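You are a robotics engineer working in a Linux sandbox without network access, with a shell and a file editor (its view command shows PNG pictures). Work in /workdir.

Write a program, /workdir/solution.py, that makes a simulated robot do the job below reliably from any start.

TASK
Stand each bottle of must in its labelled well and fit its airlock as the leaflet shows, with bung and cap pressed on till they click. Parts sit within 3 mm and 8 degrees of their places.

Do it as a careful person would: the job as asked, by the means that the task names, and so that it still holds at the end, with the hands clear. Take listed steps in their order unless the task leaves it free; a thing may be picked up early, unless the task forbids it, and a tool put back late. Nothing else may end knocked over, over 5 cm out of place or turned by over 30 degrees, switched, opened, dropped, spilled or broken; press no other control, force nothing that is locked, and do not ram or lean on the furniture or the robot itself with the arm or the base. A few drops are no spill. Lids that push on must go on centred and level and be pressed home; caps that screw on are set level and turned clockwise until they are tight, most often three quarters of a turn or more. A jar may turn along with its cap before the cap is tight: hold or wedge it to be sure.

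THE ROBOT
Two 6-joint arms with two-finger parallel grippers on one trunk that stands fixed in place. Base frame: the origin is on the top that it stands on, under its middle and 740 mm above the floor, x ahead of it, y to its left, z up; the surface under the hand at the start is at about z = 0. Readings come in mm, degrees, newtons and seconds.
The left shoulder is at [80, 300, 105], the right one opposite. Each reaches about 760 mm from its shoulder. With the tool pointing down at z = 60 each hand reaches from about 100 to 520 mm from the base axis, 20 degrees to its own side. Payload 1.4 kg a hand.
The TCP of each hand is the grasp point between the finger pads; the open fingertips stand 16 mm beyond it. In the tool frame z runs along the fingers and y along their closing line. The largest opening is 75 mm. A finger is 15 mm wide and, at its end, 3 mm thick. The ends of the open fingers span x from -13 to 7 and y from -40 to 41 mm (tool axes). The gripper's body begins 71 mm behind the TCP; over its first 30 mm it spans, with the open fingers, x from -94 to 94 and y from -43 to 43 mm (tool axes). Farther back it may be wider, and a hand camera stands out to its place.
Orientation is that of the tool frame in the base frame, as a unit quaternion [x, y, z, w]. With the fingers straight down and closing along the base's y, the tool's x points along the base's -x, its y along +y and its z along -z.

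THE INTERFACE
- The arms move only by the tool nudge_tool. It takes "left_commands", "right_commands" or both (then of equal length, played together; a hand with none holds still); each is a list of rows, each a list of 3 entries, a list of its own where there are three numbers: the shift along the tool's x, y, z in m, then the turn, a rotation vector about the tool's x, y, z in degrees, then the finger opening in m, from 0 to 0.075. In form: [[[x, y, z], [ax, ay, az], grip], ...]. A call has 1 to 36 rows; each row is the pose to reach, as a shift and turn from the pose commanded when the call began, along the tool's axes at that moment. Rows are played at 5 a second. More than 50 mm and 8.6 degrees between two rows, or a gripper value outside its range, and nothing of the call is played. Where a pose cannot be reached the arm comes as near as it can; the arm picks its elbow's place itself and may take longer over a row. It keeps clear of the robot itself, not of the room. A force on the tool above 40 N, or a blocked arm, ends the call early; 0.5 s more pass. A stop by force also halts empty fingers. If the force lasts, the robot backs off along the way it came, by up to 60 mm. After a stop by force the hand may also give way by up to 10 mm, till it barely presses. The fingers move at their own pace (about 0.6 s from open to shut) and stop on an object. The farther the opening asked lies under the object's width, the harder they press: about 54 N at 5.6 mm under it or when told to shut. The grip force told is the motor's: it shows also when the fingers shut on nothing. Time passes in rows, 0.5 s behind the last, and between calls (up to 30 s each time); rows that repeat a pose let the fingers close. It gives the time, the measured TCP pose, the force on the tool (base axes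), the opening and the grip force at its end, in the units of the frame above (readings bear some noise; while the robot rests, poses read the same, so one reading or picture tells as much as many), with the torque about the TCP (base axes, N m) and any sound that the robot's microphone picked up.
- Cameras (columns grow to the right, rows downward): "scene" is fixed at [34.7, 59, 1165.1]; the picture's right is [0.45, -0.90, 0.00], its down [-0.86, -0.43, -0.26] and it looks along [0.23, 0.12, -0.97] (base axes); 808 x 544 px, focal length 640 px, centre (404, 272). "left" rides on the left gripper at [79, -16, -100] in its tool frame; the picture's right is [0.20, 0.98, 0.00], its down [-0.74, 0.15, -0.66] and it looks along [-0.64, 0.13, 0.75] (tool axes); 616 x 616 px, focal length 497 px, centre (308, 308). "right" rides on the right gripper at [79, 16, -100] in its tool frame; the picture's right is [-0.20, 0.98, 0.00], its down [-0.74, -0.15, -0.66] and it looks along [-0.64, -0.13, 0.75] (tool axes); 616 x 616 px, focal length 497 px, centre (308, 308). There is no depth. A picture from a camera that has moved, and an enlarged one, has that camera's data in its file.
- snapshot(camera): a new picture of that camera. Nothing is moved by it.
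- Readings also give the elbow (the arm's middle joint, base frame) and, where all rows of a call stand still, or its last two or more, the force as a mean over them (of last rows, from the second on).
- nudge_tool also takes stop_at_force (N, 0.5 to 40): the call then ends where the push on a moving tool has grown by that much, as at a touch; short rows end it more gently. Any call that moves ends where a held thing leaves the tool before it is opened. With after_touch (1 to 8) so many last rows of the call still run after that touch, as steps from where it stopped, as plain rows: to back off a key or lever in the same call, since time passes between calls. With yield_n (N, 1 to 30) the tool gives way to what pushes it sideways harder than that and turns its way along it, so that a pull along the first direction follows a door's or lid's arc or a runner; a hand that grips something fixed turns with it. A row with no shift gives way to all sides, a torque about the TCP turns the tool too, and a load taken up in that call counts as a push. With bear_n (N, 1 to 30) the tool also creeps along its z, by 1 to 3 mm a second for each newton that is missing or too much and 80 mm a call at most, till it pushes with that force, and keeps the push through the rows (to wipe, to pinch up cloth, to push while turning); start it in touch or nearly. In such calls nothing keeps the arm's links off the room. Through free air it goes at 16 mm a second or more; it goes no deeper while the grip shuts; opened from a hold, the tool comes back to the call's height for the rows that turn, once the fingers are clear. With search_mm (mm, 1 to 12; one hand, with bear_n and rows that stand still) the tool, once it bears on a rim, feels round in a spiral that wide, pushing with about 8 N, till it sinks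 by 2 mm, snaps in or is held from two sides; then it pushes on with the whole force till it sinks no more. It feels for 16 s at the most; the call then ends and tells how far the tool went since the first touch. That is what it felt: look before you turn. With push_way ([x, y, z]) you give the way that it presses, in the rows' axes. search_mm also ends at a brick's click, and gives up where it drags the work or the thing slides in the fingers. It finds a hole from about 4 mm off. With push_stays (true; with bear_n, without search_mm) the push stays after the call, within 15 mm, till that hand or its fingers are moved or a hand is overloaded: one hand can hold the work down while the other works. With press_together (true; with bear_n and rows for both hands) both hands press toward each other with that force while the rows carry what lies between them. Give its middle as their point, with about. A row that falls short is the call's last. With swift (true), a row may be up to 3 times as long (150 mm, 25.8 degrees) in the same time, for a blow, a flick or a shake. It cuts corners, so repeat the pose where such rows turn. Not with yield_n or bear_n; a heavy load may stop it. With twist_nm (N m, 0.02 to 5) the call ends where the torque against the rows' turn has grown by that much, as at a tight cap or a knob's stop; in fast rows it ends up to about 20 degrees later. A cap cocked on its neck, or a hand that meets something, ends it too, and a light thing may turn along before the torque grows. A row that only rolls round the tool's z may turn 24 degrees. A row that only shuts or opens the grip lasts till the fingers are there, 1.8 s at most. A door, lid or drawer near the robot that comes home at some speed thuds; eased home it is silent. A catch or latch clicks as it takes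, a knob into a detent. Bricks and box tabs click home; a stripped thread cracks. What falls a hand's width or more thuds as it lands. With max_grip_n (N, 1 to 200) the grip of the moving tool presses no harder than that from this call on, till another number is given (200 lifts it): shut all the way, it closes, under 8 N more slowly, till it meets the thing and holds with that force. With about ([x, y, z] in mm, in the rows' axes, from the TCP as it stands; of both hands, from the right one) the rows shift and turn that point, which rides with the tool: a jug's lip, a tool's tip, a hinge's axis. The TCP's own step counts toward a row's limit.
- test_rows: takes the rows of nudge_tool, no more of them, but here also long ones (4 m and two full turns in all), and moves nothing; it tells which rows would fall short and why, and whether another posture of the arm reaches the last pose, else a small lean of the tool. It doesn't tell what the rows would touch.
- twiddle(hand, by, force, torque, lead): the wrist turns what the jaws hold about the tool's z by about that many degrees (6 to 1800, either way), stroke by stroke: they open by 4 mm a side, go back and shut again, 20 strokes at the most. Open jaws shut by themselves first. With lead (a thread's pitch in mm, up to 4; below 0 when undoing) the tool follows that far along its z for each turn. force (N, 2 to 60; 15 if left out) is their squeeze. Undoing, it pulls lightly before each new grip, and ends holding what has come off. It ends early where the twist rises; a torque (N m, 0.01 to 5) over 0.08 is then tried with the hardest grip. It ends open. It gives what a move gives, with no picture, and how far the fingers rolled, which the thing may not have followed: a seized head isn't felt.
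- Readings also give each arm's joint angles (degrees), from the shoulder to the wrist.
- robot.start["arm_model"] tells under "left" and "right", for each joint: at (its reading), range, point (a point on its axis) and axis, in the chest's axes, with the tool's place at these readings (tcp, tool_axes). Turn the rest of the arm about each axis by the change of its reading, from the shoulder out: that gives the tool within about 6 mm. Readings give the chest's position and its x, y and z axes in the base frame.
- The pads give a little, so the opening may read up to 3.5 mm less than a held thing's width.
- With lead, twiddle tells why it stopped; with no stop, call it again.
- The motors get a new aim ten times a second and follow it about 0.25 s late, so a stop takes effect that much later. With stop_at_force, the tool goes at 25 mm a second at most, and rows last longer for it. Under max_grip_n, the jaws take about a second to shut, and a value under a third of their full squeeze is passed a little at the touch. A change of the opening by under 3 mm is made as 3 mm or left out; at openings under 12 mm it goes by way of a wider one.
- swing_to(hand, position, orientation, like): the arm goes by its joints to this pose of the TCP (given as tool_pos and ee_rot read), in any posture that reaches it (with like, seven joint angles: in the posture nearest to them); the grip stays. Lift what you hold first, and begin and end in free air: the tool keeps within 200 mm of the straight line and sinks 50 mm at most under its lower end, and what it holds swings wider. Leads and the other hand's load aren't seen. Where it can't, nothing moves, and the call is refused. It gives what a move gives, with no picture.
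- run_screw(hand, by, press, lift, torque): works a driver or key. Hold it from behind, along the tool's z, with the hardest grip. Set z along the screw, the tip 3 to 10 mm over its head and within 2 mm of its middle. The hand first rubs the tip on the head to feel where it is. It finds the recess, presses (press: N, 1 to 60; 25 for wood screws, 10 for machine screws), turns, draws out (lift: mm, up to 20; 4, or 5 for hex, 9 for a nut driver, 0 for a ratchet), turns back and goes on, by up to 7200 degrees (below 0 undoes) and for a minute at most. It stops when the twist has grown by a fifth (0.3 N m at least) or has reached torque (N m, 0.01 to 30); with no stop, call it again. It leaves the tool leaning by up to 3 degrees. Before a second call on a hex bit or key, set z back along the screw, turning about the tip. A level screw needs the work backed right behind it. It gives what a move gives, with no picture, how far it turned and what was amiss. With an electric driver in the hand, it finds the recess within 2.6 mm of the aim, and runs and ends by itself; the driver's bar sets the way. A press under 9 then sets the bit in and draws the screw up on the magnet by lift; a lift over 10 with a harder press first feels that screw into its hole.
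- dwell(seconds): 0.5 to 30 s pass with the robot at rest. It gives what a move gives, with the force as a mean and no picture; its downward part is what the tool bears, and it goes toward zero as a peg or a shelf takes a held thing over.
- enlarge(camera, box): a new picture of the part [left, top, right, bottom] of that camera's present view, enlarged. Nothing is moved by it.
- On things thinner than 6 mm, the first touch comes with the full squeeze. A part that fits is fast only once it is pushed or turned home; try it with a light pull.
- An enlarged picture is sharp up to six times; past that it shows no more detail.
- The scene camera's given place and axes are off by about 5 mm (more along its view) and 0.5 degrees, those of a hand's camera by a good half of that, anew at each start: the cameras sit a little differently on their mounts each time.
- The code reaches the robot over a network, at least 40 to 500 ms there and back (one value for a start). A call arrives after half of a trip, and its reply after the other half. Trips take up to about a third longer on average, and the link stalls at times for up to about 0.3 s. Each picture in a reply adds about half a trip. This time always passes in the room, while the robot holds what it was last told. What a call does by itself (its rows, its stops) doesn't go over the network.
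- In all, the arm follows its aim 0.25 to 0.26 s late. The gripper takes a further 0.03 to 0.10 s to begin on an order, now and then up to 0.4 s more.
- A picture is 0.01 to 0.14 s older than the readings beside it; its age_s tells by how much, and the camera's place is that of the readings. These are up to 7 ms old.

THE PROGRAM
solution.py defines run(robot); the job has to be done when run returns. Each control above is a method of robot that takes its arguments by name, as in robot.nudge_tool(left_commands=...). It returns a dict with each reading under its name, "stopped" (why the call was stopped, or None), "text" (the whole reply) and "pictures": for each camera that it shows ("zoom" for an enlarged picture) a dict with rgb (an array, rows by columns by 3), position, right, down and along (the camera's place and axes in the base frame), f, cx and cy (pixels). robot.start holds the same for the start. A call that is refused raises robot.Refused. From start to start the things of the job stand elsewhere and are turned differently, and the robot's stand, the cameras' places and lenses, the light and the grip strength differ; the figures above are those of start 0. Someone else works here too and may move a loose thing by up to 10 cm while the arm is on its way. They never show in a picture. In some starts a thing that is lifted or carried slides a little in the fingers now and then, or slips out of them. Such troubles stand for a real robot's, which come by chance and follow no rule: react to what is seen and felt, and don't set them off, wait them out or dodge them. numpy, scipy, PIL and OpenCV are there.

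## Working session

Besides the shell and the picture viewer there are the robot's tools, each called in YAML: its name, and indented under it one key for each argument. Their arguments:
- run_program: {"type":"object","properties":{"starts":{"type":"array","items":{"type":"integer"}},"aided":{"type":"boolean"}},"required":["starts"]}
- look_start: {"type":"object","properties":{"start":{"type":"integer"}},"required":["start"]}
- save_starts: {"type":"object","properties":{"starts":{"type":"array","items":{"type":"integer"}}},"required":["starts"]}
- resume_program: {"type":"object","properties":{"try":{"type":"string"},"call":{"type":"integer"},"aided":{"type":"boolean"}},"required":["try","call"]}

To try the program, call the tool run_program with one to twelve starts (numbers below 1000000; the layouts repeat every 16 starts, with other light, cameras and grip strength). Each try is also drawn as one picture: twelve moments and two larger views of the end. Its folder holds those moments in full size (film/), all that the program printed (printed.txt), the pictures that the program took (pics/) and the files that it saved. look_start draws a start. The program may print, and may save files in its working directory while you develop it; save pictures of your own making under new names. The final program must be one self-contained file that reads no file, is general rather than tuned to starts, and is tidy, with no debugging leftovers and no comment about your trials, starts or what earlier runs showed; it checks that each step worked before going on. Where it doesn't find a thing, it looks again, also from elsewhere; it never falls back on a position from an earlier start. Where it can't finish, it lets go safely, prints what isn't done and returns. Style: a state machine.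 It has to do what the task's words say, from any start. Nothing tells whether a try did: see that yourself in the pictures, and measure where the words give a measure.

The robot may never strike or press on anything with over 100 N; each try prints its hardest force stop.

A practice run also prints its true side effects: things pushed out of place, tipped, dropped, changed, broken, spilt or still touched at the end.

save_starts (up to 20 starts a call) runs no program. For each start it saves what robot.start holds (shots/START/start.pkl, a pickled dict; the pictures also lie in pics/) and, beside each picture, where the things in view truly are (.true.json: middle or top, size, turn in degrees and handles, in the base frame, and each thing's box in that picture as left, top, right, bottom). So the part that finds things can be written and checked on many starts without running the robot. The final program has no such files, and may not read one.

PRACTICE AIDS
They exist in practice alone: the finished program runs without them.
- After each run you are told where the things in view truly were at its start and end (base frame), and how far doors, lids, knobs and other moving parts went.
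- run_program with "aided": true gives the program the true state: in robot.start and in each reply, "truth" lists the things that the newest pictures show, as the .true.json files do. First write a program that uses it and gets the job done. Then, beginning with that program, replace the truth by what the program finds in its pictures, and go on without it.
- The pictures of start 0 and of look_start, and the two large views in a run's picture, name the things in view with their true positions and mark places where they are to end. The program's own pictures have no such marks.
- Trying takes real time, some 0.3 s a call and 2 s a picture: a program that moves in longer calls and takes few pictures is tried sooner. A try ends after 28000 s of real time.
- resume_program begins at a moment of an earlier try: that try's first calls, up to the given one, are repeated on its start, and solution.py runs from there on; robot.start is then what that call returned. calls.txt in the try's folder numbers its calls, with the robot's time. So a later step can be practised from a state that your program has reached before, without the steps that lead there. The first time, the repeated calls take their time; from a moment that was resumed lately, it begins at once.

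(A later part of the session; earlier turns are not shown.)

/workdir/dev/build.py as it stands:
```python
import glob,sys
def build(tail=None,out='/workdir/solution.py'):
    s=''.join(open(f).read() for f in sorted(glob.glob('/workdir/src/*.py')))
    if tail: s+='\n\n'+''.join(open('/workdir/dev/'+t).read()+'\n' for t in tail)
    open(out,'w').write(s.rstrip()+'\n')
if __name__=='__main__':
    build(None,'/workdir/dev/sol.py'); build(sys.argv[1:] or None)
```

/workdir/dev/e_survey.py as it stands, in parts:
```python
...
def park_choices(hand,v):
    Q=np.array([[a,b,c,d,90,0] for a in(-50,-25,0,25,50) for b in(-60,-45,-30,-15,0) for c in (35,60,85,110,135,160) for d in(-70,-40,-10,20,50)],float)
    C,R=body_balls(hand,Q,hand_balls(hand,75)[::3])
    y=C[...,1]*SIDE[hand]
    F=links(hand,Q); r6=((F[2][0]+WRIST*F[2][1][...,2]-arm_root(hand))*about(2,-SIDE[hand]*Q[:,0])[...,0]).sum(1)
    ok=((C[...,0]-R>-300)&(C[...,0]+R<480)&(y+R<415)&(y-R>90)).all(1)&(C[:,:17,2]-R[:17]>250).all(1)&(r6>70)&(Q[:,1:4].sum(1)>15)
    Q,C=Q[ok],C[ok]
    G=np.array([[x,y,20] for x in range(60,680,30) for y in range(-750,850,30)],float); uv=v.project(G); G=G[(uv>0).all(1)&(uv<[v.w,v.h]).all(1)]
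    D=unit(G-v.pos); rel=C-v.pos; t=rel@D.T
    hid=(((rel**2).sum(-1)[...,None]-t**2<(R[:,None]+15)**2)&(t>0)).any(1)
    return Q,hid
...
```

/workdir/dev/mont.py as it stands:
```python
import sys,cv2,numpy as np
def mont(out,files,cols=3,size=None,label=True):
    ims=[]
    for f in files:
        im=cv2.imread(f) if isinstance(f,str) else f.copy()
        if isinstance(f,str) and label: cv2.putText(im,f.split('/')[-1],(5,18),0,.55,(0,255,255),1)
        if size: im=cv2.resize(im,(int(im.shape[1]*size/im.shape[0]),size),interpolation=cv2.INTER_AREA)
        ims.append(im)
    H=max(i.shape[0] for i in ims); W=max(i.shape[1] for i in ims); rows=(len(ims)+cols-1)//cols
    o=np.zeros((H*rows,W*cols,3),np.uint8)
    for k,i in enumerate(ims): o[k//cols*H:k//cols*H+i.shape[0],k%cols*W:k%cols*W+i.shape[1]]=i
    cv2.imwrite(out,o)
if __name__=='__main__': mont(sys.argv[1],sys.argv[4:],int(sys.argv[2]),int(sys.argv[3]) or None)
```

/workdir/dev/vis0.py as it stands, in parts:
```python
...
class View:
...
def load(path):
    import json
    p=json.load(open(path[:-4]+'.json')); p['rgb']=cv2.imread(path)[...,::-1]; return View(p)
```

```bash
cd /workdir; sed -i 's/C\[:,:17,2\]-R\[:17\]/C[:,:16,2]-R[:16]/' dev/e_survey.py; python3 dev/build.py devlog.py e_survey.py; cat > dev/t2.py <<'E'
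import sys,os; sys.path.insert(0,'/workdir'); os.chdir('/tmp')
import solution as S, pickle, vis0, numpy as np
for s in range(16):
    st=pickle.load(open(f'/workdir/shots/{s}/start.pkl','rb')); v=vis0.View(st['pictures']['scene'])
    o=[]
    for h in S.SIDE:
        Q,hid=S.park_choices(h,v); b=hid.sum(1).argmin(); o+= [len(Q),Q[b][:4],hid[b].sum(),hid.shape[1]]
    print(s,v.pos,v.f,*o)
E
python3 dev/t2.py
```

```text
0 [  34.7   59.  1165.1] 640.3 48 [  0. -60. 160. -70.] 92 962 47 [  0. -15.  60. -10.] 25 962
1 [  56.6  181.4 1070.2] 474.3 48 [  0. -60. 160. -70.] 92 1125 47 [  0. -15.  60. -10.] 57 1125
2 [  -3.3  -17.  1093.2] 726.7 48 [  0. -60. 160. -70.] 109 899 47 [  0. -15.  60. -10.] 31 899
3 [-94.1 -20.7 626.1] 341.4 48 [  0. -45. 110. -10.] 19 979 47 [ 25. -30.  85. -10.] 60 979
4 [-109.5 -512.1  983.7] 526.7 48 [  0. -30.  85. -10.] 39 1104 47 [  0. -60. 160. -70.] 136 1104
5 [-221.6  522.4  806.2] 724.8 48 [ 25. -30. 135. -40.] 152 854 47 [  0. -45. 110. -10.] 32 854
6 [ -51.7  242.  1103.5] 682.3 48 [  0. -60. 160. -70.] 97 969 47 [  0. -45. 110. -10.] 8 969
7 [ 171.   112.1 1125.9] 609.3 48 [  0. -60. 160. -70.] 77 942 47 [  0. -30.  85. -10.] 1 942
8 [ -59.5 -157.3 1049.2] 604.8 48 [  0. -30.  85. -10.] 15 958 47 [  0. -60. 160. -70.] 105 958
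9 [  47.7 -179.2 1100.5] 548.3 48 [  0. -15.  60. -10.] 101 1073 47 [  0. -60. 160. -70.] 88 1073
10 [  95.7  135.7 1142.8] 578.0 48 [  0. -60. 160. -70.] 83 1055 47 [  0. -15.  60. -10.] 33 1055
11 [ 131.  -196.4 1120. ] 551.5 48 [  0. -15.  60. -10.] 51 1104 47 [  0. -60. 160. -70.] 74 1104
12 [  51.7 -125.  1122.6] 618.3 48 [  0. -15.  60. -10.] 62 1044 47 [  0. -60. 160. -70.] 87 1044
13 [  46.9 -106.3 1176.8] 616.3 48 [  0. -60. 160. -70.] 99 1110 47 [  0. -60. 160. -70.] 82 1110
14 [ 76.1 343.2 991.7] 574.7 48 [  0. -60. 160. -70.] 43 775 47 [  0. -30.  85. -10.] 13 775
15 [ 100.1  190.6 1205.3] 569.9 48 [  0. -45. 110.  50.] 75 940 47 [  0. -30.  85. -10.] 0 940
```

run_program:
  starts: [16,19]
  aided: true

```text
start 16: the program ran to its end; ended at 46 s after 27 calls; force stops 0; side effects: none; picture: runs/009_start16/film.png
truly, at the start (base frame, mm): bottle holder middle [294.0, 241.0, 19.0], turned 76.0 degrees; plum must bottle middle [368.0, -8.0, 71.0], turned -62.0 degrees; airlock cup middle [169.0, -84.0, 32.0], turned 111.0 degrees; airlock bell middle [215.0, 55.0, 17.0], turned 24.0 degrees; grape must bottle middle [486.0, 436.0, 71.0], turned 124.0 degrees; airlock cup middle [323.0, -251.0, 32.0], turned 118.0 degrees; airlock bell middle [392.0, -212.0, 17.0], turned 153.0 degrees; quince must bottle middle [308.0, 494.0, 71.0], turned -150.0 degrees; airlock cup middle [540.0, -229.0, 17.0], turned -141.0 degrees; airlock bell middle [524.0, -177.0, 17.0], turned 77.0 degrees; rubber bung middle [470.0, 218.0, 14.0], turned 75.0 degrees; airlock cap middle [261.0, -76.0, 12.0], turned -95.0 degrees; rubber bung middle [155.0, 445.0, 14.0], turned 136.0 degrees; airlock cap middle [599.0, -41.0, 12.0], turned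 -127.0 degrees; rubber bung middle [408.0, 464.0, 14.0], turned -148.0 degrees; airlock cap middle [263.0, -421.0, 12.0], turned 29.0 degrees
truly, at the end (base frame, mm): bottle holder middle [294.0, 241.0, 19.0], turned 76.0 degrees; plum must bottle middle [368.0, -8.0, 71.0], turned -62.0 degrees; airlock bell middle [215.0, 55.0, 17.0], turned 24.0 degrees; grape must bottle middle [486.0, 436.0, 71.0], turned 124.0 degrees; airlock bell middle [392.0, -212.0, 17.0], turned 153.0 degrees; quince must bottle middle [308.0, 494.0, 71.0], turned -150.0 degrees; airlock cup middle [540.0, -229.0, 17.0], turned -141.0 degrees; airlock bell middle [524.0, -177.0, 17.0], turned 77.0 degrees; rubber bung middle [470.0, 218.0, 14.0], turned 75.0 degrees; airlock cap middle [261.0, -76.0, 12.0], turned -95.0 degrees; rubber bung middle [155.0, 445.0, 14.0], turned 136.0 degrees; airlock cap middle [599.0, -41.0, 12.0], turned -127.0 degrees; rubber bung middle [408.0, 464.0, 14.0], turned -148.0 degrees; airlock cap middle [263.0, -421.0, 12.0], turned 29.0 degrees; airlock holder middle [451.0, -237.0, 15.0], turned -92.0 degrees

start 19: the program ran to its end; ended at 32 s after 27 calls; force stops 0; side effects: none; picture: runs/009_start19/film.png
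truly, at the start (base frame, mm): bottle holder middle [210.0, -116.0, 19.0], turned -176.0 degrees; plum must bottle middle [419.0, 28.0, 71.0], turned 172.0 degrees; airlock bell middle [294.0, -285.0, 17.0], turned -17.0 degrees; grape must bottle middle [108.0, 68.0, 71.0], turned -48.0 degrees; airlock cup middle [397.0, -226.0, 32.0], turned 5.0 degrees; airlock bell middle [489.0, -302.0, 17.0], turned 69.0 degrees; quince must bottle middle [439.0, -107.0, 71.0], turned 8.0 degrees; airlock cup middle [135.0, -582.0, 32.0], turned 118.0 degrees; airlock bell middle [334.0, -413.0, 17.0], turned 142.0 degrees; rubber bung middle [163.0, -264.0, 14.0], turned -72.0 degrees; airlock cap middle [336.0, -225.0, 12.0], turned -70.0 degrees; rubber bung middle [518.0, 245.0, 14.0], turned -54.0 degrees; airlock cap middle [323.0, -714.0, 12.0], turned 101.0 degrees; rubber bung middle [445.0, 163.0, 14.0], turned 65.0 degrees; airlock cap middle [311.0, -352.0, 12.0], turned 93.0 degrees; airlock holder middle [440.0, -520.0, 15.0], turned -90.0 degrees
truly, at the end (base frame, mm): bottle holder middle [210.0, -116.0, 19.0], turned -176.0 degrees; plum must bottle middle [419.0, 28.0, 71.0], turned 172.0 degrees; airlock cup middle [307.0, -572.0, 32.0], turned -57.0 degrees; airlock bell middle [294.0, -285.0, 17.0], turned -17.0 degrees; grape must bottle middle [108.0, 68.0, 71.0], turned -48.0 degrees; airlock cup middle [397.0, -226.0, 32.0], turned 5.0 degrees; airlock bell middle [489.0, -302.0, 17.0], turned 69.0 degrees; quince must bottle middle [439.0, -107.0, 71.0], turned 8.0 degrees; airlock cup middle [135.0, -582.0, 32.0], turned 118.0 degrees; airlock bell middle [334.0, -413.0, 17.0], turned 142.0 degrees; rubber bung middle [163.0, -264.0,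 14.0], turned -72.0 degrees; airlock cap middle [336.0, -225.0, 12.0], turned -70.0 degrees; rubber bung middle [518.0, 245.0, 14.0], turned -54.0 degrees; airlock cap middle [323.0, -714.0, 12.0], turned 101.0 degrees; airlock cap middle [311.0, -352.0, 12.0], turned 93.0 degrees
```

```bash
cd /workdir; cat runs/009_start16/dev.txt runs/009_start19/dev.txt; ls runs/009_start16/pics/*.png; python3 dev/mont.py v/a.png 2 500 $(ls runs/009_start16/pics/*scene.png | tail -2) $(ls runs/009_start19/pics/*scene.png | tail -2)  $(ls runs/009_start16/pics/*zoom.png | tail -1) $(ls runs/009_start19/pics/*zoom.png | tail -1)
```

```text
[17] left [  0. -60. 160. -70.  90.   0.] [ -0.09 -60.5  159.95 -70.16  90.29  -0.31] 140.8
[18] right [  0. -45. 110. -10.  90.   0.] [  0.05 -45.58 109.9   -9.3   89.99  -0.18] 11.0
[24] left [ 25. -30.  85.  20.  90.   0.] [ 24.73 -29.25  85.5   19.56  89.87  -0.1 ] 55.5
[25] right [  0. -60. 135. -10.  90.   0.] [ -0.01 -59.71 134.85 -10.46  89.86  -0.21] 7.0
[17] left [  0. -15. 135. -70.  90.   0.] [ -0.31 -14.84 134.63 -69.64  89.66   0.15] 96.8
[18] right [ 25. -30.  85. -10.  90.   0.] [ 24.52 -30.09  84.98 -10.08  89.89  -0.07] 36.3
[24] left [ 25. -30. 135. -40.  90.   0.] [ 25.24 -30.48 134.95 -40.33  90.72  -0.26] 46.7
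[25] right [  0. -45. 110. -10.  90.   0.] [  0.66 -45.39 110.1   -9.79  90.03  -0.39] 25.2
runs/009_start16/pics/000_left.png
runs/009_start16/pics/000_right.png
runs/009_start16/pics/000_scene.png
runs/009_start16/pics/005_left.png
runs/009_start16/pics/007_right.png
runs/009_start16/pics/009_left.png
runs/009_start16/pics/012_right.png
runs/009_start16/pics/014_left.png
runs/009_start16/pics/016_right.png
runs/009_start16/pics/023_scene.png
runs/009_start16/pics/024_zoom.png
runs/009_start16/pics/025_zoom.png
runs/009_start16/pics/026_zoom.png
runs/009_start16/pics/027_zoom.png
runs/009_start16/pics/031_scene.png
runs/009_start16/pics/032_zoom.png
```

View /workdir/v/a.png

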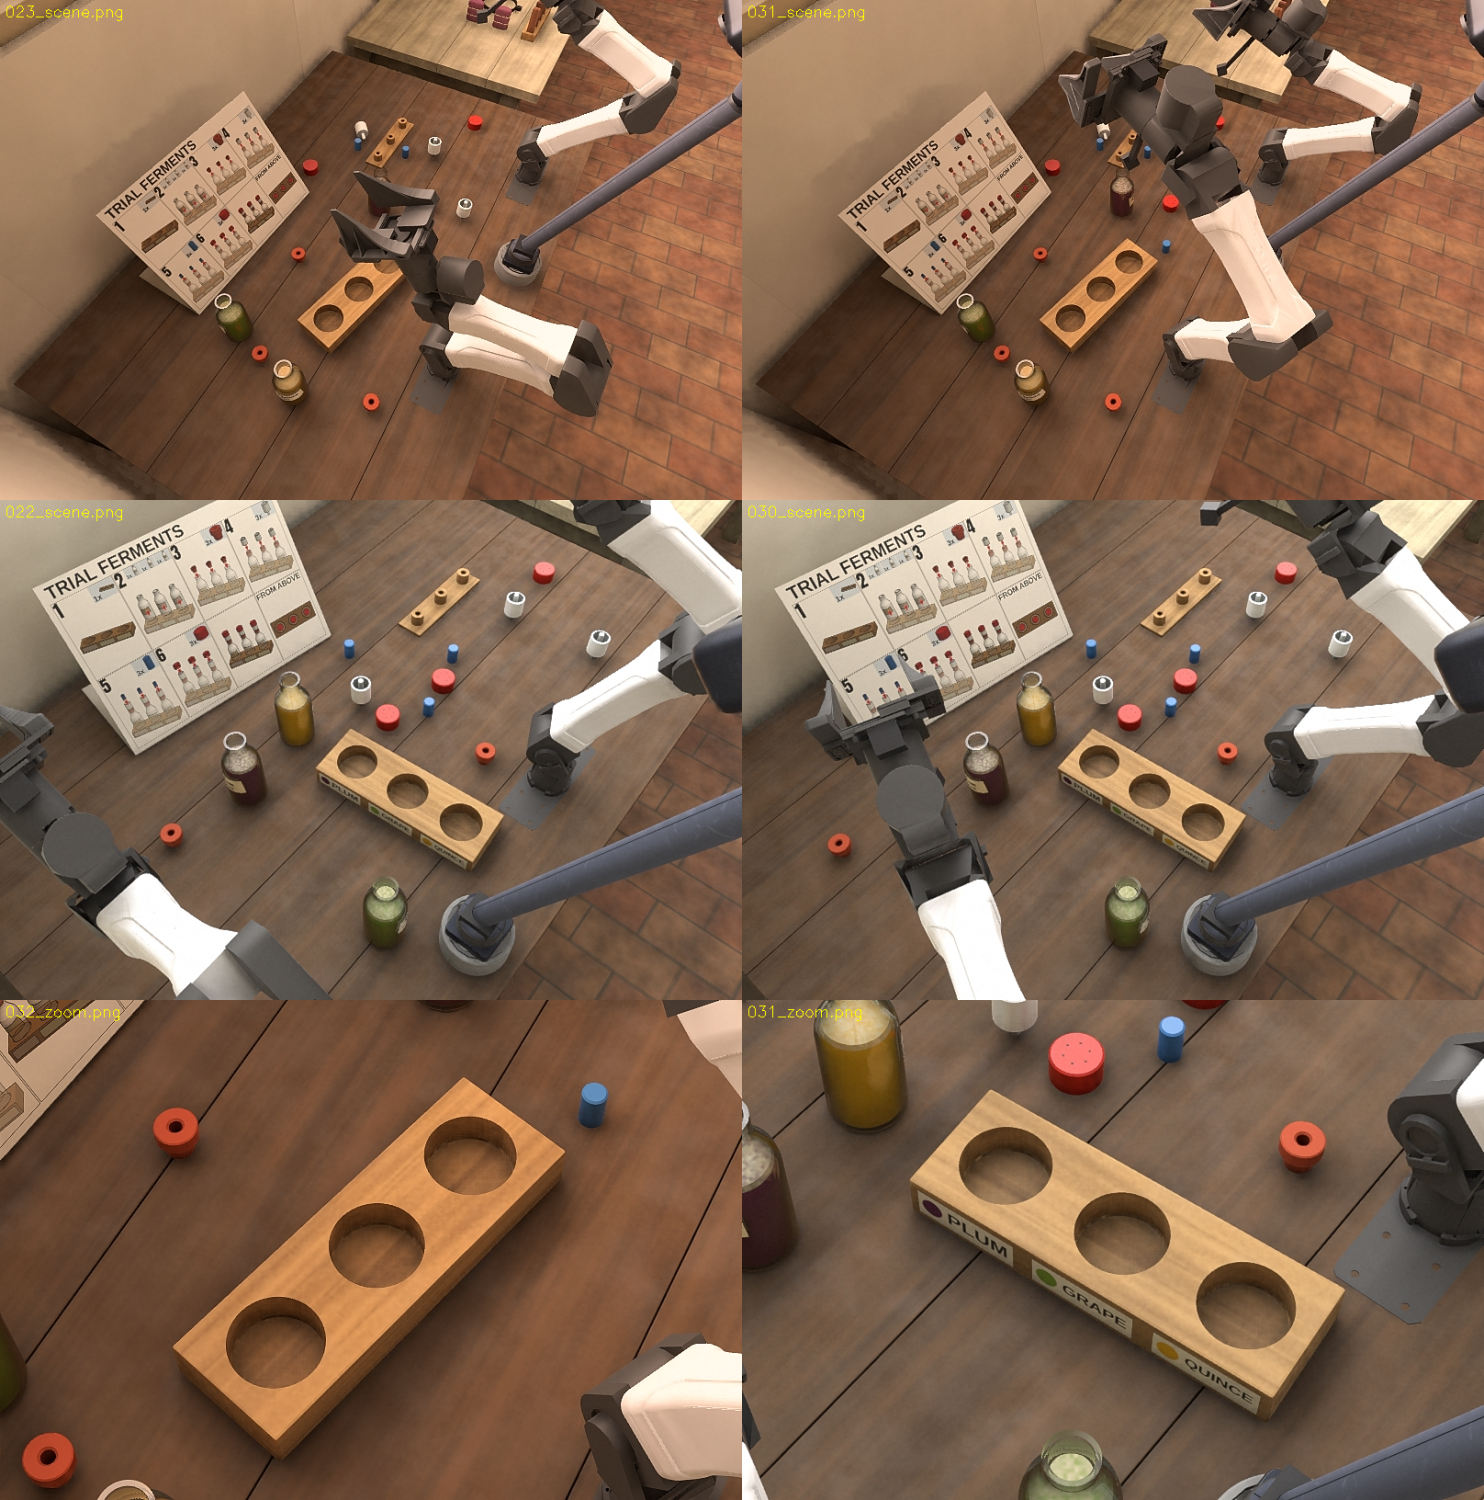

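run_program:
  starts: [17,18,20,21,22,23,24,25,26,27,28,29]
  aided: true

```text
start 17: the program ran to its end; ended at 38 s after 27 calls; force stops 0; side effects: none; picture: runs/010_start17/film.png
truly, at the start (base frame, mm): bottle holder middle [299.0, 87.0, 19.0], turned -93.0 degrees; plum must bottle middle [414.0, 304.0, 71.0], turned 143.0 degrees; airlock cup middle [505.0, -76.0, 32.0], turned -90.0 degrees; airlock bell middle [419.0, 96.0, 17.0], turned -128.0 degrees; grape must bottle middle [282.0, 395.0, 71.0], turned 95.0 degrees; airlock cup middle [115.0, -55.0, 32.0], turned -158.0 degrees; airlock bell middle [192.0, -140.0, 17.0], turned 176.0 degrees; quince must bottle middle [496.0, -1.0, 71.0], turned -112.0 degrees; airlock cup middle [344.0, -215.0, 32.0], turned -52.0 degrees; airlock bell middle [535.0, -265.0, 17.0], turned 41.0 degrees; rubber bung middle [619.0, 239.0, 14.0], turned 113.0 degrees; airlock cap middle [358.0, -460.0, 12.0], turned 32.0 degrees; rubber bung middle [187.0, 185.0, 14.0], turned -158.0 degrees; rubber bung middle [216.0, 269.0, 14.0], turned 71.0 degrees; airlock cap middle [290.0, -308.0, 12.0], turned -162.0 degrees; airlock holder middle [440.0, -270.0, 15.0], turned -90.0 degrees
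truly, at the end (base frame, mm): bottle holder middle [299.0, 87.0, 19.0], turned -93.0 degrees; plum must bottle middle [414.0, 304.0, 71.0], turned 143.0 degrees; airlock cup middle [505.0, -76.0, 32.0], turned -90.0 degrees; grape must bottle middle [282.0, 395.0, 71.0], turned 95.0 degrees; airlock cup middle [115.0, -55.0, 32.0], turned -158.0 degrees; airlock bell middle [192.0, -140.0, 17.0], turned 176.0 degrees; quince must bottle middle [496.0, -1.0, 71.0], turned -112.0 degrees; airlock cup middle [344.0, -215.0, 32.0], turned -52.0 degrees; airlock bell middle [535.0, -265.0, 17.0], turned 41.0 degrees; rubber bung middle [619.0, 239.0, 14.0], turned 113.0 degrees; airlock cap middle [358.0, -460.0, 12.0], turned 32.0 degrees; rubber bung middle [187.0, 185.0, 14.0], turned -158.0 degrees; airlock cap middle [406.0, -106.0, 12.0], turned 30.0 degrees; rubber bung middle [216.0, 269.0, 14.0], turned 71.0 degrees; airlock cap middle [290.0, -308.0, 12.0], turned -162.0 degrees

start 18: the program ran to its end; ended at 40 s after 27 calls; force stops 0; side effects: none; picture: runs/010_start18/film.png
truly, at the start (base frame, mm): bottle holder middle [282.0, 137.0, 19.0], turned -85.0 degrees; plum must bottle middle [409.0, 84.0, 71.0], turned -105.0 degrees; airlock cup middle [501.0, -98.0, 40.0], turned -100.0 degrees; airlock bell middle [388.0, 196.0, 17.0], turned -169.0 degrees; grape must bottle middle [505.0, 281.0, 71.0], turned 120.0 degrees; airlock cup middle [425.0, -279.0, 32.0], turned -21.0 degrees; airlock bell middle [199.0, -212.0, 17.0], turned -9.0 degrees; quince must bottle middle [280.0, 513.0, 71.0], turned -130.0 degrees; airlock cup middle [128.0, -182.0, 32.0], turned -85.0 degrees; airlock bell middle [370.0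, -92.0, 17.0], turned 77.0 degrees; rubber bung middle [110.0, 136.0, 14.0], turned 142.0 degrees; airlock cap middle [226.0, -56.0, 12.0], turned -53.0 degrees; rubber bung middle [303.0, 363.0, 14.0], turned 87.0 degrees; airlock cap middle [394.0, -383.0, 12.0], turned 117.0 degrees; rubber bung middle [408.0, 284.0, 14.0], turned -107.0 degrees; airlock cap middle [216.0, -345.0, 12.0], turned -65.0 degrees
truly, at the end (base frame, mm): bottle holder middle [282.0, 137.0, 19.0], turned -85.0 degrees; plum must bottle middle [409.0, 84.0, 71.0], turned -105.0 degrees; airlock cup middle [501.0, -98.0, 40.0], turned -100.0 degrees; airlock bell middle [388.0, 196.0, 17.0], turned -169.0 degrees; grape must bottle middle [505.0, 281.0, 71.0], turned 120.0 degrees; airlock cup middle [425.0, -279.0, 32.0], turned -21.0 degrees; quince must bottle middle [280.0, 513.0, 71.0], turned -130.0 degrees; airlock cup middle [128.0, -182.0, 32.0], turned -85.0 degrees; rubber bung middle [110.0, 136.0, 14.0], turned 142.0 degrees; airlock cap middle [226.0, -56.0, 12.0], turned -53.0 degrees; rubber bung middle [303.0, 363.0, 14.0], turned 87.0 degrees; airlock cap middle [394.0, -383.0, 12.0], turned 117.0 degrees; rubber bung middle [408.0, 284.0, 14.0], turned -107.0 degrees; airlock cap middle [216.0, -345.0, 12.0], turned -65.0 degrees; airlock holder middle [510.0, -128.0, 15.0], turned -79.0 degrees

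start 20: the program ran to its end; ended at 37 s after 27 calls; force stops 0; side effects: none; picture: runs/010_start20/film.png
truly, at the start (base frame, mm): bottle holder middle [297.0, -27.0, 19.0], turned -107.0 degrees; plum must bottle middle [232.0, 211.0, 71.0], turned 97.0 degrees; airlock cup middle [478.0, -113.0, 32.0], turned 59.0 degrees; airlock bell middle [152.0, -125.0, 17.0], turned -94.0 degrees; grape must bottle middle [323.0, 241.0, 71.0], turned 79.0 degrees; airlock cup middle [466.0, -218.0, 32.0], turned 42.0 degrees; airlock bell middle [358.0, -307.0, 17.0], turned 6.0 degrees; quince must bottle middle [438.0, 397.0, 71.0], turned 154.0 degrees; airlock cup middle [173.0, -527.0, 32.0], turned 143.0 degrees; rubber bung middle [474.0, 60.0, 14.0], turned -102.0 degrees; rubber bung middle [286.0, 425.0, 14.0], turned 39.0 degrees; airlock cap middle [271.0, -375.0, 12.0], turned 176.0 degrees; rubber bung middle [528.0, 205.0, 14.0], turned -176.0 degrees; airlock holder middle [440.0, -370.0, 15.0], turned -90.0 degrees; leaflet middle [712.0, -3.0, 133.0], turned -88.0 degrees
truly, at the end (base frame, mm): bottle holder middle [297.0, -27.0, 19.0], turned -107.0 degrees; plum must bottle middle [232.0, 211.0, 71.0], turned 97.0 degrees; airlock cup middle [478.0, -113.0, 32.0], turned 59.0 degrees; airlock bell middle [152.0, -125.0, 17.0], turned -94.0 degrees; grape must bottle middle [323.0, 241.0, 71.0], turned 79.0 degrees; airlock cup middle [466.0, -218.0, 32.0], turned 42.0 degrees; airlock bell middle [358.0, -307.0, 17.0], turned 6.0 degrees; quince must bottle middle [438.0, 397.0, 71.0], turned 154.0 degrees; airlock bell middle [193.0, -404.0, 17.0], turned 116.0 degrees; rubber bung middle [474.0, 60.0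, 14.0], turned -102.0 degrees; airlock cap middle [330.0, -514.0, 12.0], turned -140.0 degrees; rubber bung middle [286.0, 425.0, 14.0], turned 39.0 degrees; airlock cap middle [271.0, -375.0, 12.0], turned 176.0 degrees; rubber bung middle [528.0, 205.0, 14.0], turned -176.0 degrees; airlock cap middle [407.0, -527.0, 12.0], turned 30.0 degrees

start 21: the program ran to its end; ended at 38 s after 27 calls; force stops 0; side effects: none; picture: runs/010_start21/film.png
truly, at the start (base frame, mm): bottle holder middle [256.0, -52.0, 19.0], turned -20.0 degrees; plum must bottle middle [207.0, 289.0, 71.0], turned 127.0 degrees; airlock cup middle [236.0, -277.0, 32.0], turned 98.0 degrees; airlock bell middle [276.0, -183.0, 17.0], turned -92.0 degrees; grape must bottle middle [443.0, 400.0, 71.0], turned -159.0 degrees; airlock bell middle [544.0, -444.0, 17.0], turned -109.0 degrees; quince must bottle middle [197.0, 110.0, 71.0], turned 112.0 degrees; airlock cup middle [150.0, -275.0, 32.0], turned 118.0 degrees; airlock bell middle [318.0, -234.0, 17.0], turned -7.0 degrees; rubber bung middle [403.0, 198.0, 14.0], turned 34.0 degrees; airlock cap middle [286.0, -535.0, 12.0], turned -93.0 degrees; rubber bung middle [317.0, 132.0, 14.0], turned -2.0 degrees; airlock cap middle [305.0, -453.0, 12.0], turned 156.0 degrees; rubber bung middle [400.0, 125.0, 14.0], turned -81.0 degrees; airlock cap middle [351.0, -357.0, 12.0], turned 36.0 degrees; airlock holder middle [440.0, -320.0, 15.0], turned -90.0 degrees
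truly, at the end (base frame, mm): bottle holder middle [256.0, -52.0, 19.0], turned -20.0 degrees; plum must bottle middle [207.0, 289.0, 71.0], turned 127.0 degrees; airlock bell middle [276.0, -183.0, 17.0], turned -92.0 degrees; grape must bottle middle [443.0, 400.0, 71.0], turned -159.0 degrees; airlock cup middle [208.0, -399.0, 32.0], turned -6.0 degrees; airlock bell middle [544.0, -444.0, 17.0], turned -109.0 degrees; quince must bottle middle [197.0, 110.0, 71.0], turned 112.0 degrees; rubber bung middle [403.0, 198.0, 14.0], turned 34.0 degrees; airlock cap middle [286.0, -535.0, 12.0], turned -93.0 degrees; rubber bung middle [317.0, 132.0, 14.0], turned -2.0 degrees; airlock cap middle [305.0, -453.0, 12.0], turned 156.0 degrees; rubber bung middle [400.0, 125.0, 14.0], turned -81.0 degrees; airlock cap middle [351.0, -357.0, 12.0], turned 36.0 degrees; leaflet middle [610.0, -105.0, 133.0], turned -87.0 degrees; airlock holder middle [440.0, -320.0, 15.0], turned -90.0 degrees

start 22: the program ran to its end; ended at 32 s after 27 calls; force stops 0; side effects: none; picture: runs/010_start22/film.png
truly, at the start (base frame, mm): bottle holder middle [349.0, 186.0, 19.0], turned -87.0 degrees; plum must bottle middle [232.0, 389.0, 71.0], turned 149.0 degrees; airlock cup middle [217.0, 171.0, 32.0], turned -61.0 degrees; airlock bell middle [451.0, -2.0, 17.0], turned 128.0 degrees; grape must bottle middle [316.0, 641.0, 71.0], turned -174.0 degrees; airlock cup middle [604.0, 7.0, 32.0], turned 151.0 degrees; airlock bell middle [191.0, -50.0, 17.0], turned -1.0 degrees; quince must bottle middle [200.0, 290.0, 71.0], turned -89.0 degrees; airlock cup middle [355.0, -125.0, 40.0], turned 46.0 degrees; airlock bell middle [495.0, -268.0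, 17.0], turned 98.0 degrees; rubber bung middle [507.0, 647.0, 14.0], turned 67.0 degrees; airlock cap middle [173.0, -281.0, 12.0], turned 92.0 degrees; rubber bung middle [469.0, 254.0, 14.0], turned 136.0 degrees; airlock cap middle [454.0, -169.0, 12.0], turned -105.0 degrees; rubber bung middle [92.0, 563.0, 14.0], turned -135.0 degrees; airlock cap middle [118.0, 5.0, 12.0], turned -103.0 degrees
truly, at the end (base frame, mm): bottle holder middle [349.0, 186.0, 19.0], turned -87.0 degrees; plum must bottle middle [232.0, 389.0, 71.0], turned 149.0 degrees; airlock cup middle [217.0, 171.0, 32.0], turned -61.0 degrees; airlock bell middle [451.0, -2.0, 17.0], turned 128.0 degrees; grape must bottle middle [316.0, 641.0, 71.0], turned -174.0 degrees; airlock cup middle [604.0, 7.0, 32.0], turned 151.0 degrees; airlock bell middle [191.0, -50.0, 17.0], turned -1.0 degrees; quince must bottle middle [200.0, 290.0, 71.0], turned -89.0 degrees; airlock cup middle [355.0, -125.0, 40.0], turned 46.0 degrees; airlock bell middle [495.0, -268.0, 17.0], turned 98.0 degrees; rubber bung middle [507.0, 647.0, 14.0], turned 67.0 degrees; airlock cap middle [173.0, -281.0, 12.0], turned 92.0 degrees; rubber bung middle [469.0, 254.0, 14.0], turned 136.0 degrees; airlock cap middle [454.0, -169.0, 12.0], turned -105.0 degrees; rubber bung middle [92.0, 563.0, 14.0], turned -135.0 degrees; airlock cap middle [118.0, 5.0, 12.0], turned -103.0 degrees

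start 23: the program ran to its end; ended at 35 s after 27 calls; force stops 0; side effects: none; picture: runs/010_start23/film.png
truly, at the start (base frame, mm): bottle holder middle [374.0, 202.0, 19.0], turned -8.0 degrees; plum must bottle middle [230.0, 425.0, 71.0], turned 131.0 degrees; airlock cup middle [582.0, -117.0, 32.0], turned 20.0 degrees; airlock bell middle [571.0, 197.0, 17.0], turned 90.0 degrees; grape must bottle middle [137.0, 636.0, 71.0], turned 23.0 degrees; airlock cup middle [354.0, -31.0, 17.0], turned 80.0 degrees; airlock bell middle [265.0, -29.0, 17.0], turned 154.0 degrees; quince must bottle middle [510.0, 339.0, 71.0], turned -100.0 degrees; airlock cup middle [222.0, 54.0, 32.0], turned -100.0 degrees; airlock bell middle [509.0, -122.0, 17.0], turned 50.0 degrees; rubber bung middle [388.0, 313.0, 14.0], turned 131.0 degrees; airlock cap middle [525.0, 23.0, 12.0], turned -98.0 degrees; airlock cap middle [111.0, -123.0, 12.0], turned -124.0 degrees; rubber bung middle [202.0, 544.0, 14.0], turned 96.0 degrees; airlock cap middle [249.0, -204.0, 12.0], turned -85.0 degrees; airlock holder middle [440.0, -120.0, 15.0], turned -90.0 degrees
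truly, at the end (base frame, mm): bottle holder middle [374.0, 202.0, 19.0], turned -8.0 degrees; plum must bottle middle [230.0, 425.0, 71.0], turned 131.0 degrees; airlock cup middle [582.0, -117.0, 32.0], turned 20.0 degrees; airlock bell middle [571.0, 197.0, 17.0], turned 90.0 degrees; grape must bottle middle [137.0, 636.0, 71.0], turned 23.0 degrees; airlock cup middle [354.0, -31.0, 17.0], turned 80.0 degrees; airlock bell middle [265.0, -29.0, 17.0], turned 154.0 degrees; quince must bottle middle [510.0, 339.0, 71.0], turned -100.0 degrees; airlock cup middle [222.0, 54.0, 32.0], turned -100.0 degrees; airlock bell middle [509.0, -122.0, 17.0], turned 50.0 degrees; rubber bung middle [388.0, 313.0, 14.0], turned 131.0 degrees; airlock cap middle [525.0, 23.0, 12.0], turned -98.0 degrees; rubber bung middle [217.0, 342.0, 14.0], turned -95.0 degrees; airlock cap middle [111.0, -123.0, 12.0], turned -124.0 degrees; rubber bung middle [202.0, 544.0, 14.0], turned 96.0 degrees; airlock cap middle [249.0, -204.0, 12.0], turned -85.0 degrees

start 24: the program ran to its end; ended at 37 s after 27 calls; force stops 0; side effects: none; picture: runs/010_start24/film.png
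truly, at the start (base frame, mm): bottle holder middle [168.0, 0.0, 19.0], turned 85.0 degrees; plum must bottle middle [377.0, 227.0, 71.0], turned -60.0 degrees; airlock cup middle [559.0, -285.0, 32.0], turned 109.0 degrees; airlock bell middle [382.0, -178.0, 17.0], turned 42.0 degrees; grape must bottle middle [443.0, 29.0, 71.0], turned -133.0 degrees; airlock cup middle [501.0, -53.0, 32.0], turned 96.0 degrees; airlock bell middle [271.0, -116.0, 17.0], turned 46.0 degrees; quince must bottle middle [313.0, 60.0, 71.0], turned 154.0 degrees; airlock cup middle [503.0, -267.0, 17.0], turned 142.0 degrees; airlock bell middle [529.0, -468.0, 17.0], turned -164.0 degrees; rubber bung middle [66.0, 77.0, 14.0], turned -54.0 degrees; airlock cap middle [358.0, -509.0, 12.0], turned -51.0 degrees; rubber bung middle [369.0, 145.0, 14.0], turned -62.0 degrees; airlock cap middle [243.0, -245.0, 12.0], turned -67.0 degrees; rubber bung middle [161.0, 226.0, 14.0], turned 173.0 degrees; airlock cap middle [245.0, -497.0, 12.0], turned 53.0 degrees
truly, at the end (base frame, mm): bottle holder middle [168.0, 0.0, 19.0], turned 85.0 degrees; plum must bottle middle [377.0, 227.0, 71.0], turned -60.0 degrees; airlock cup middle [559.0, -285.0, 32.0], turned 109.0 degrees; airlock bell middle [382.0, -178.0, 17.0], turned 42.0 degrees; grape must bottle middle [443.0, 29.0, 71.0], turned -133.0 degrees; airlock cup middle [501.0, -53.0, 32.0], turned 96.0 degrees; airlock bell middle [271.0, -116.0, 17.0], turned 46.0 degrees; quince must bottle middle [313.0, 60.0, 71.0], turned 154.0 degrees; airlock cup middle [503.0, -267.0, 17.0], turned 142.0 degrees; airlock bell middle [529.0, -468.0, 17.0], turned -164.0 degrees; rubber bung middle [66.0, 77.0, 14.0], turned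 -54.0 degrees; airlock cap middle [358.0, -509.0, 12.0], turned -51.0 degrees; rubber bung middle [369.0, 145.0, 14.0], turned -62.0 degrees; rubber bung middle [161.0, 226.0, 14.0], turned 173.0 degrees; airlock cap middle [245.0, -497.0, 12.0], turned 53.0 degrees; leaflet middle [672.0, -14.0, 133.0], turned -82.0 degrees

start 25: the program ran to its end; ended at 37 s after 27 calls; force stops 0; side effects: none; picture: runs/010_start25/film.png
truly, at the start (base frame, mm): bottle holder middle [301.0, 77.0, 19.0], turned 72.0 degrees; plum must bottle middle [428.0, 436.0, 71.0], turned 16.0 degrees; airlock cup middle [386.0, -152.0, 32.0], turned 125.0 degrees; airlock bell middle [434.0, -14.0, 17.0], turned 76.0 degrees; grape must bottle middle [179.0, 319.0, 71.0], turned 89.0 degrees; airlock cup middle [626.0, -254.0, 32.0], turned -172.0 degrees; airlock bell middle [347.0, -218.0, 17.0], turned 135.0 degrees; quince must bottle middle [456.0, 63.0, 71.0], turned 168.0 degrees; airlock cup middle [449.0, -104.0, 32.0], turned -152.0 degrees; airlock bell middle [371.0, -469.0, 17.0], turned 121.0 degrees; rubber bung middle [138.0, -8.0, 14.0], turned 8.0 degrees; airlock cap middle [187.0, -298.0, 12.0], turned -16.0 degrees; rubber bung middle [275.0, 404.0, 14.0], turned -89.0 degrees; airlock cap middle [256.0, -215.0, 12.0], turned -24.0 degrees; rubber bung middle [372.0, 303.0, 14.0], turned 138.0 degrees; airlock cap middle [256.0, -302.0, 12.0], turned -122.0 degrees
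truly, at the end (base frame, mm): bottle holder middle [301.0, 77.0, 19.0], turned 72.0 degrees; plum must bottle middle [428.0, 436.0, 71.0], turned 16.0 degrees; airlock bell middle [434.0, -14.0, 17.0], turned 76.0 degrees; grape must bottle middle [179.0, 319.0, 71.0], turned 89.0 degrees; airlock cup middle [626.0, -254.0, 32.0], turned -172.0 degrees; airlock bell middle [347.0, -218.0, 17.0], turned 135.0 degrees; quince must bottle middle [456.0, 63.0, 71.0], turned 168.0 degrees; airlock bell middle [371.0, -469.0, 17.0], turned 121.0 degrees; airlock cap middle [187.0, -298.0, 12.0], turned -16.0 degrees; rubber bung middle [275.0, 404.0, 14.0], turned -89.0 degrees; airlock cap middle [256.0, -215.0, 12.0], turned -24.0 degrees; rubber bung middle [372.0, 303.0, 14.0], turned 138.0 degrees; airlock cap middle [256.0, -302.0, 12.0], turned -122.0 degrees

start 26: the program ran to its end; ended at 33 s after 27 calls; force stops 0; side effects: none; picture: runs/010_start26/film.png
truly, at the start (base frame, mm): bottle holder middle [307.0, 204.0, 19.0], turned -89.0 degrees; plum must bottle middle [575.0, 485.0, 71.0], turned 37.0 degrees; airlock cup middle [537.0, -158.0, 32.0], turned 41.0 degrees; airlock bell middle [160.0, 24.0, 17.0], turned -172.0 degrees; grape must bottle middle [177.0, 417.0, 71.0], turned -58.0 degrees; airlock cup middle [161.0, -46.0, 32.0], turned -123.0 degrees; airlock bell middle [471.0, 172.0, 17.0], turned -129.0 degrees; quince must bottle middle [301.0, 561.0, 71.0], turned -50.0 degrees; airlock cup middle [535.0, -264.0, 32.0], turned 49.0 degrees; airlock bell middle [331.0, -30.0, 17.0], turned -142.0 degrees; rubber bung middle [186.0, 167.0, 14.0], turned -108.0 degrees; airlock cap middle [413.0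, 142.0, 12.0], turned 73.0 degrees; rubber bung middle [402.0, 461.0, 14.0], turned -40.0 degrees; airlock cap middle [434.0, 65.0, 12.0], turned 87.0 degrees; rubber bung middle [121.0, 497.0, 14.0], turned -165.0 degrees; airlock cap middle [279.0, -125.0, 12.0], turned 7.0 degrees
truly, at the end (base frame, mm): bottle holder middle [307.0, 204.0, 19.0], turned -89.0 degrees; plum must bottle middle [575.0, 485.0, 71.0], turned 37.0 degrees; airlock cup middle [537.0, -158.0, 32.0], turned 41.0 degrees; airlock bell middle [160.0, 24.0, 17.0], turned -172.0 degrees; grape must bottle middle [177.0, 417.0, 71.0], turned -58.0 degrees; airlock cup middle [161.0, -46.0, 32.0], turned -123.0 degrees; quince must bottle middle [301.0, 561.0, 71.0], turned -50.0 degrees; airlock cup middle [535.0, -264.0, 32.0], turned 49.0 degrees; airlock bell middle [331.0, -30.0, 17.0], turned -142.0 degrees; rubber bung middle [186.0, 167.0, 14.0], turned -108.0 degrees; airlock cap middle [413.0, 142.0, 12.0], turned 73.0 degrees; rubber bung middle [402.0, 461.0, 14.0], turned -40.0 degrees; airlock cap middle [434.0, 65.0, 12.0], turned 87.0 degrees; rubber bung middle [121.0, 497.0, 14.0], turned -165.0 degrees; airlock cap middle [279.0, -125.0, 12.0], turned 7.0 degrees; leaflet middle [691.0, 108.0, 133.0], turned -97.0 degrees

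start 27: the program ran to its end; ended at 37 s after 27 calls; force stops 0; side effects: none; picture: runs/010_start27/film.png
truly, at the start (base frame, mm): bottle holder middle [315.0, 1.0, 19.0], turned -96.0 degrees; plum must bottle middle [485.0, 150.0, 71.0], turned 115.0 degrees; airlock cup middle [142.0, -74.0, 32.0], turned 134.0 degrees; airlock bell middle [365.0, -454.0, 17.0], turned -88.0 degrees; grape must bottle middle [573.0, 339.0, 71.0], turned -170.0 degrees; airlock cup middle [417.0, 62.0, 32.0], turned 98.0 degrees; airlock bell middle [184.0, -224.0, 17.0], turned 95.0 degrees; quince must bottle middle [447.0, -87.0, 71.0], turned 89.0 degrees; airlock cup middle [514.0, -207.0, 32.0], turned 178.0 degrees; airlock bell middle [386.0, -180.0, 17.0], turned 58.0 degrees; rubber bung middle [116.0, 146.0, 14.0], turned -118.0 degrees; airlock cap middle [310.0, -262.0, 12.0], turned 44.0 degrees; rubber bung middle [478.0, 272.0, 14.0], turned -142.0 degrees; airlock cap middle [282.0, -359.0, 12.0], turned 50.0 degrees; rubber bung middle [319.0, 217.0, 14.0], turned -47.0 degrees; airlock cap middle [268.0, -471.0, 12.0], turned 61.0 degrees
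truly, at the end (base frame, mm): bottle holder middle [315.0, 1.0, 19.0], turned -96.0 degrees; plum must bottle middle [485.0, 150.0, 71.0], turned 115.0 degrees; airlock cup middle [142.0, -74.0, 32.0], turned 134.0 degrees; airlock bell middle [365.0, -454.0, 17.0], turned -88.0 degrees; grape must bottle middle [573.0, 339.0, 71.0], turned -170.0 degrees; airlock cup middle [417.0, 62.0, 32.0], turned 98.0 degrees; quince must bottle middle [447.0, -87.0, 71.0], turned 89.0 degrees; airlock cup middle [514.0, -207.0, 32.0], turned 178.0 degrees; airlock bell middle [386.0, -180.0, 17.0], turned 58.0 degrees; rubber bung middle [116.0, 146.0, 14.0], turned -118.0 degrees; airlock cap middle [310.0, -262.0, 12.0], turned 44.0 degrees; rubber bung middle [478.0, 272.0, 14.0], turned -142.0 degrees; airlock cap middle [282.0, -359.0, 12.0], turned 50.0 degrees; rubber bung middle [319.0, 217.0, 14.0], turned -47.0 degrees; airlock cap middle [268.0, -471.0, 12.0], turned 61.0 degrees; leaflet middle [677.0, -101.0, 133.0], turned -87.0 degrees

start 28: the program ran to its end; ended at 40 s after 27 calls; force stops 0; side effects: none; picture: runs/010_start28/film.png
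truly, at the start (base frame, mm): bottle holder middle [294.0, -24.0, 19.0], turned -86.0 degrees; plum must bottle middle [503.0, -3.0, 71.0], turned -56.0 degrees; airlock cup middle [152.0, -146.0, 32.0], turned -50.0 degrees; airlock bell middle [208.0, -76.0, 17.0], turned 70.0 degrees; grape must bottle middle [356.0, 378.0, 71.0], turned -38.0 degrees; airlock cup middle [401.0, -127.0, 32.0], turned 142.0 degrees; airlock bell middle [86.0, -133.0, 17.0], turned 155.0 degrees; quince must bottle middle [504.0, 122.0, 71.0], turned -76.0 degrees; airlock cup middle [367.0, -494.0, 32.0], turned 54.0 degrees; airlock bell middle [504.0, -91.0, 17.0], turned -157.0 degrees; rubber bung middle [399.0, 192.0, 14.0], turned -83.0 degrees; airlock cap middle [275.0, -342.0, 12.0], turned -100.0 degrees; rubber bung middle [473.0, 375.0, 14.0], turned 66.0 degrees; airlock cap middle [371.0, -253.0, 12.0], turned -117.0 degrees; rubber bung middle [267.0, 270.0, 14.0], turned 118.0 degrees; airlock cap middle [300.0, -253.0, 12.0], turned 105.0 degrees
truly, at the end (base frame, mm): bottle holder middle [294.0, -24.0, 19.0], turned -86.0 degrees; plum must bottle middle [503.0, -3.0, 71.0], turned -56.0 degrees; airlock cup middle [152.0, -146.0, 32.0], turned -50.0 degrees; airlock bell middle [208.0, -76.0, 17.0], turned 70.0 degrees; grape must bottle middle [356.0, 378.0, 71.0], turned -38.0 degrees; airlock cup middle [401.0, -127.0, 32.0], turned 142.0 degrees; airlock bell middle [86.0, -133.0, 17.0], turned 155.0 degrees; quince must bottle middle [504.0, 122.0, 71.0], turned -76.0 degrees; airlock cup middle [367.0, -494.0, 32.0], turned 54.0 degrees; airlock bell middle [504.0, -91.0, 17.0], turned -157.0 degrees; rubber bung middle [399.0, 192.0, 14.0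], turned -83.0 degrees; airlock cap middle [275.0, -342.0, 12.0], turned -100.0 degrees; rubber bung middle [473.0, 375.0, 14.0], turned 66.0 degrees; airlock cap middle [371.0, -253.0, 12.0], turned -117.0 degrees; rubber bung middle [267.0, 270.0, 14.0], turned 118.0 degrees; airlock cap middle [300.0, -253.0, 12.0], turned 105.0 degrees

start 29: the program ran to its end; ended at 36 s after 27 calls; force stops 0; side effects: none; picture: runs/010_start29/film.png
truly, at the start (base frame, mm): bottle holder middle [295.0, 54.0, 19.0], turned -85.0 degrees; plum must bottle middle [273.0, 397.0, 71.0], turned 60.0 degrees; airlock cup middle [228.0, -206.0, 32.0], turned 74.0 degrees; airlock bell middle [433.0, -438.0, 17.0], turned 47.0 degrees; grape must bottle middle [214.0, 547.0, 71.0], turned 116.0 degrees; airlock cup middle [532.0, 56.0, 32.0], turned 160.0 degrees; airlock bell middle [187.0, -29.0, 17.0], turned 78.0 degrees; quince must bottle middle [496.0, 151.0, 71.0], turned -178.0 degrees; airlock cup middle [160.0, -286.0, 32.0], turned 16.0 degrees; airlock bell middle [230.0, -128.0, 17.0], turned -96.0 degrees; rubber bung middle [447.0, 247.0, 14.0], turned -147.0 degrees; airlock cap middle [344.0, -141.0, 12.0], turned -104.0 degrees; rubber bung middle [396.0, 95.0, 14.0], turned 159.0 degrees; airlock cap middle [508.0, -76.0, 12.0], turned 89.0 degrees; rubber bung middle [181.0, 211.0, 14.0], turned -28.0 degrees; airlock cap middle [227.0, -483.0, 12.0], turned 72.0 degrees
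truly, at the end (base frame, mm): bottle holder middle [295.0, 54.0, 19.0], turned -85.0 degrees; plum must bottle middle [273.0, 397.0, 71.0], turned 60.0 degrees; airlock cup middle [228.0, -206.0, 32.0], turned 74.0 degrees; airlock bell middle [433.0, -438.0, 17.0], turned 47.0 degrees; grape must bottle middle [214.0, 547.0, 71.0], turned 116.0 degrees; airlock cup middle [532.0, 56.0, 32.0], turned 160.0 degrees; airlock bell middle [187.0, -29.0, 17.0], turned 78.0 degrees; quince must bottle middle [496.0, 151.0, 71.0], turned -178.0 degrees; airlock cup middle [160.0, -286.0, 32.0], turned 16.0 degrees; airlock bell middle [230.0, -128.0, 17.0], turned -96.0 degrees; airlock cap middle [344.0, -141.0, 12.0], turned -104.0 degrees; rubber bung middle [396.0, 95.0, 14.0], turned 159.0 degrees; airlock cap middle [508.0, -76.0, 12.0], turned 89.0 degrees; rubber bung middle [181.0, 211.0, 14.0], turned -28.0 degrees; leaflet middle [671.0, -5.0, 133.0], turned -90.0 degrees
```

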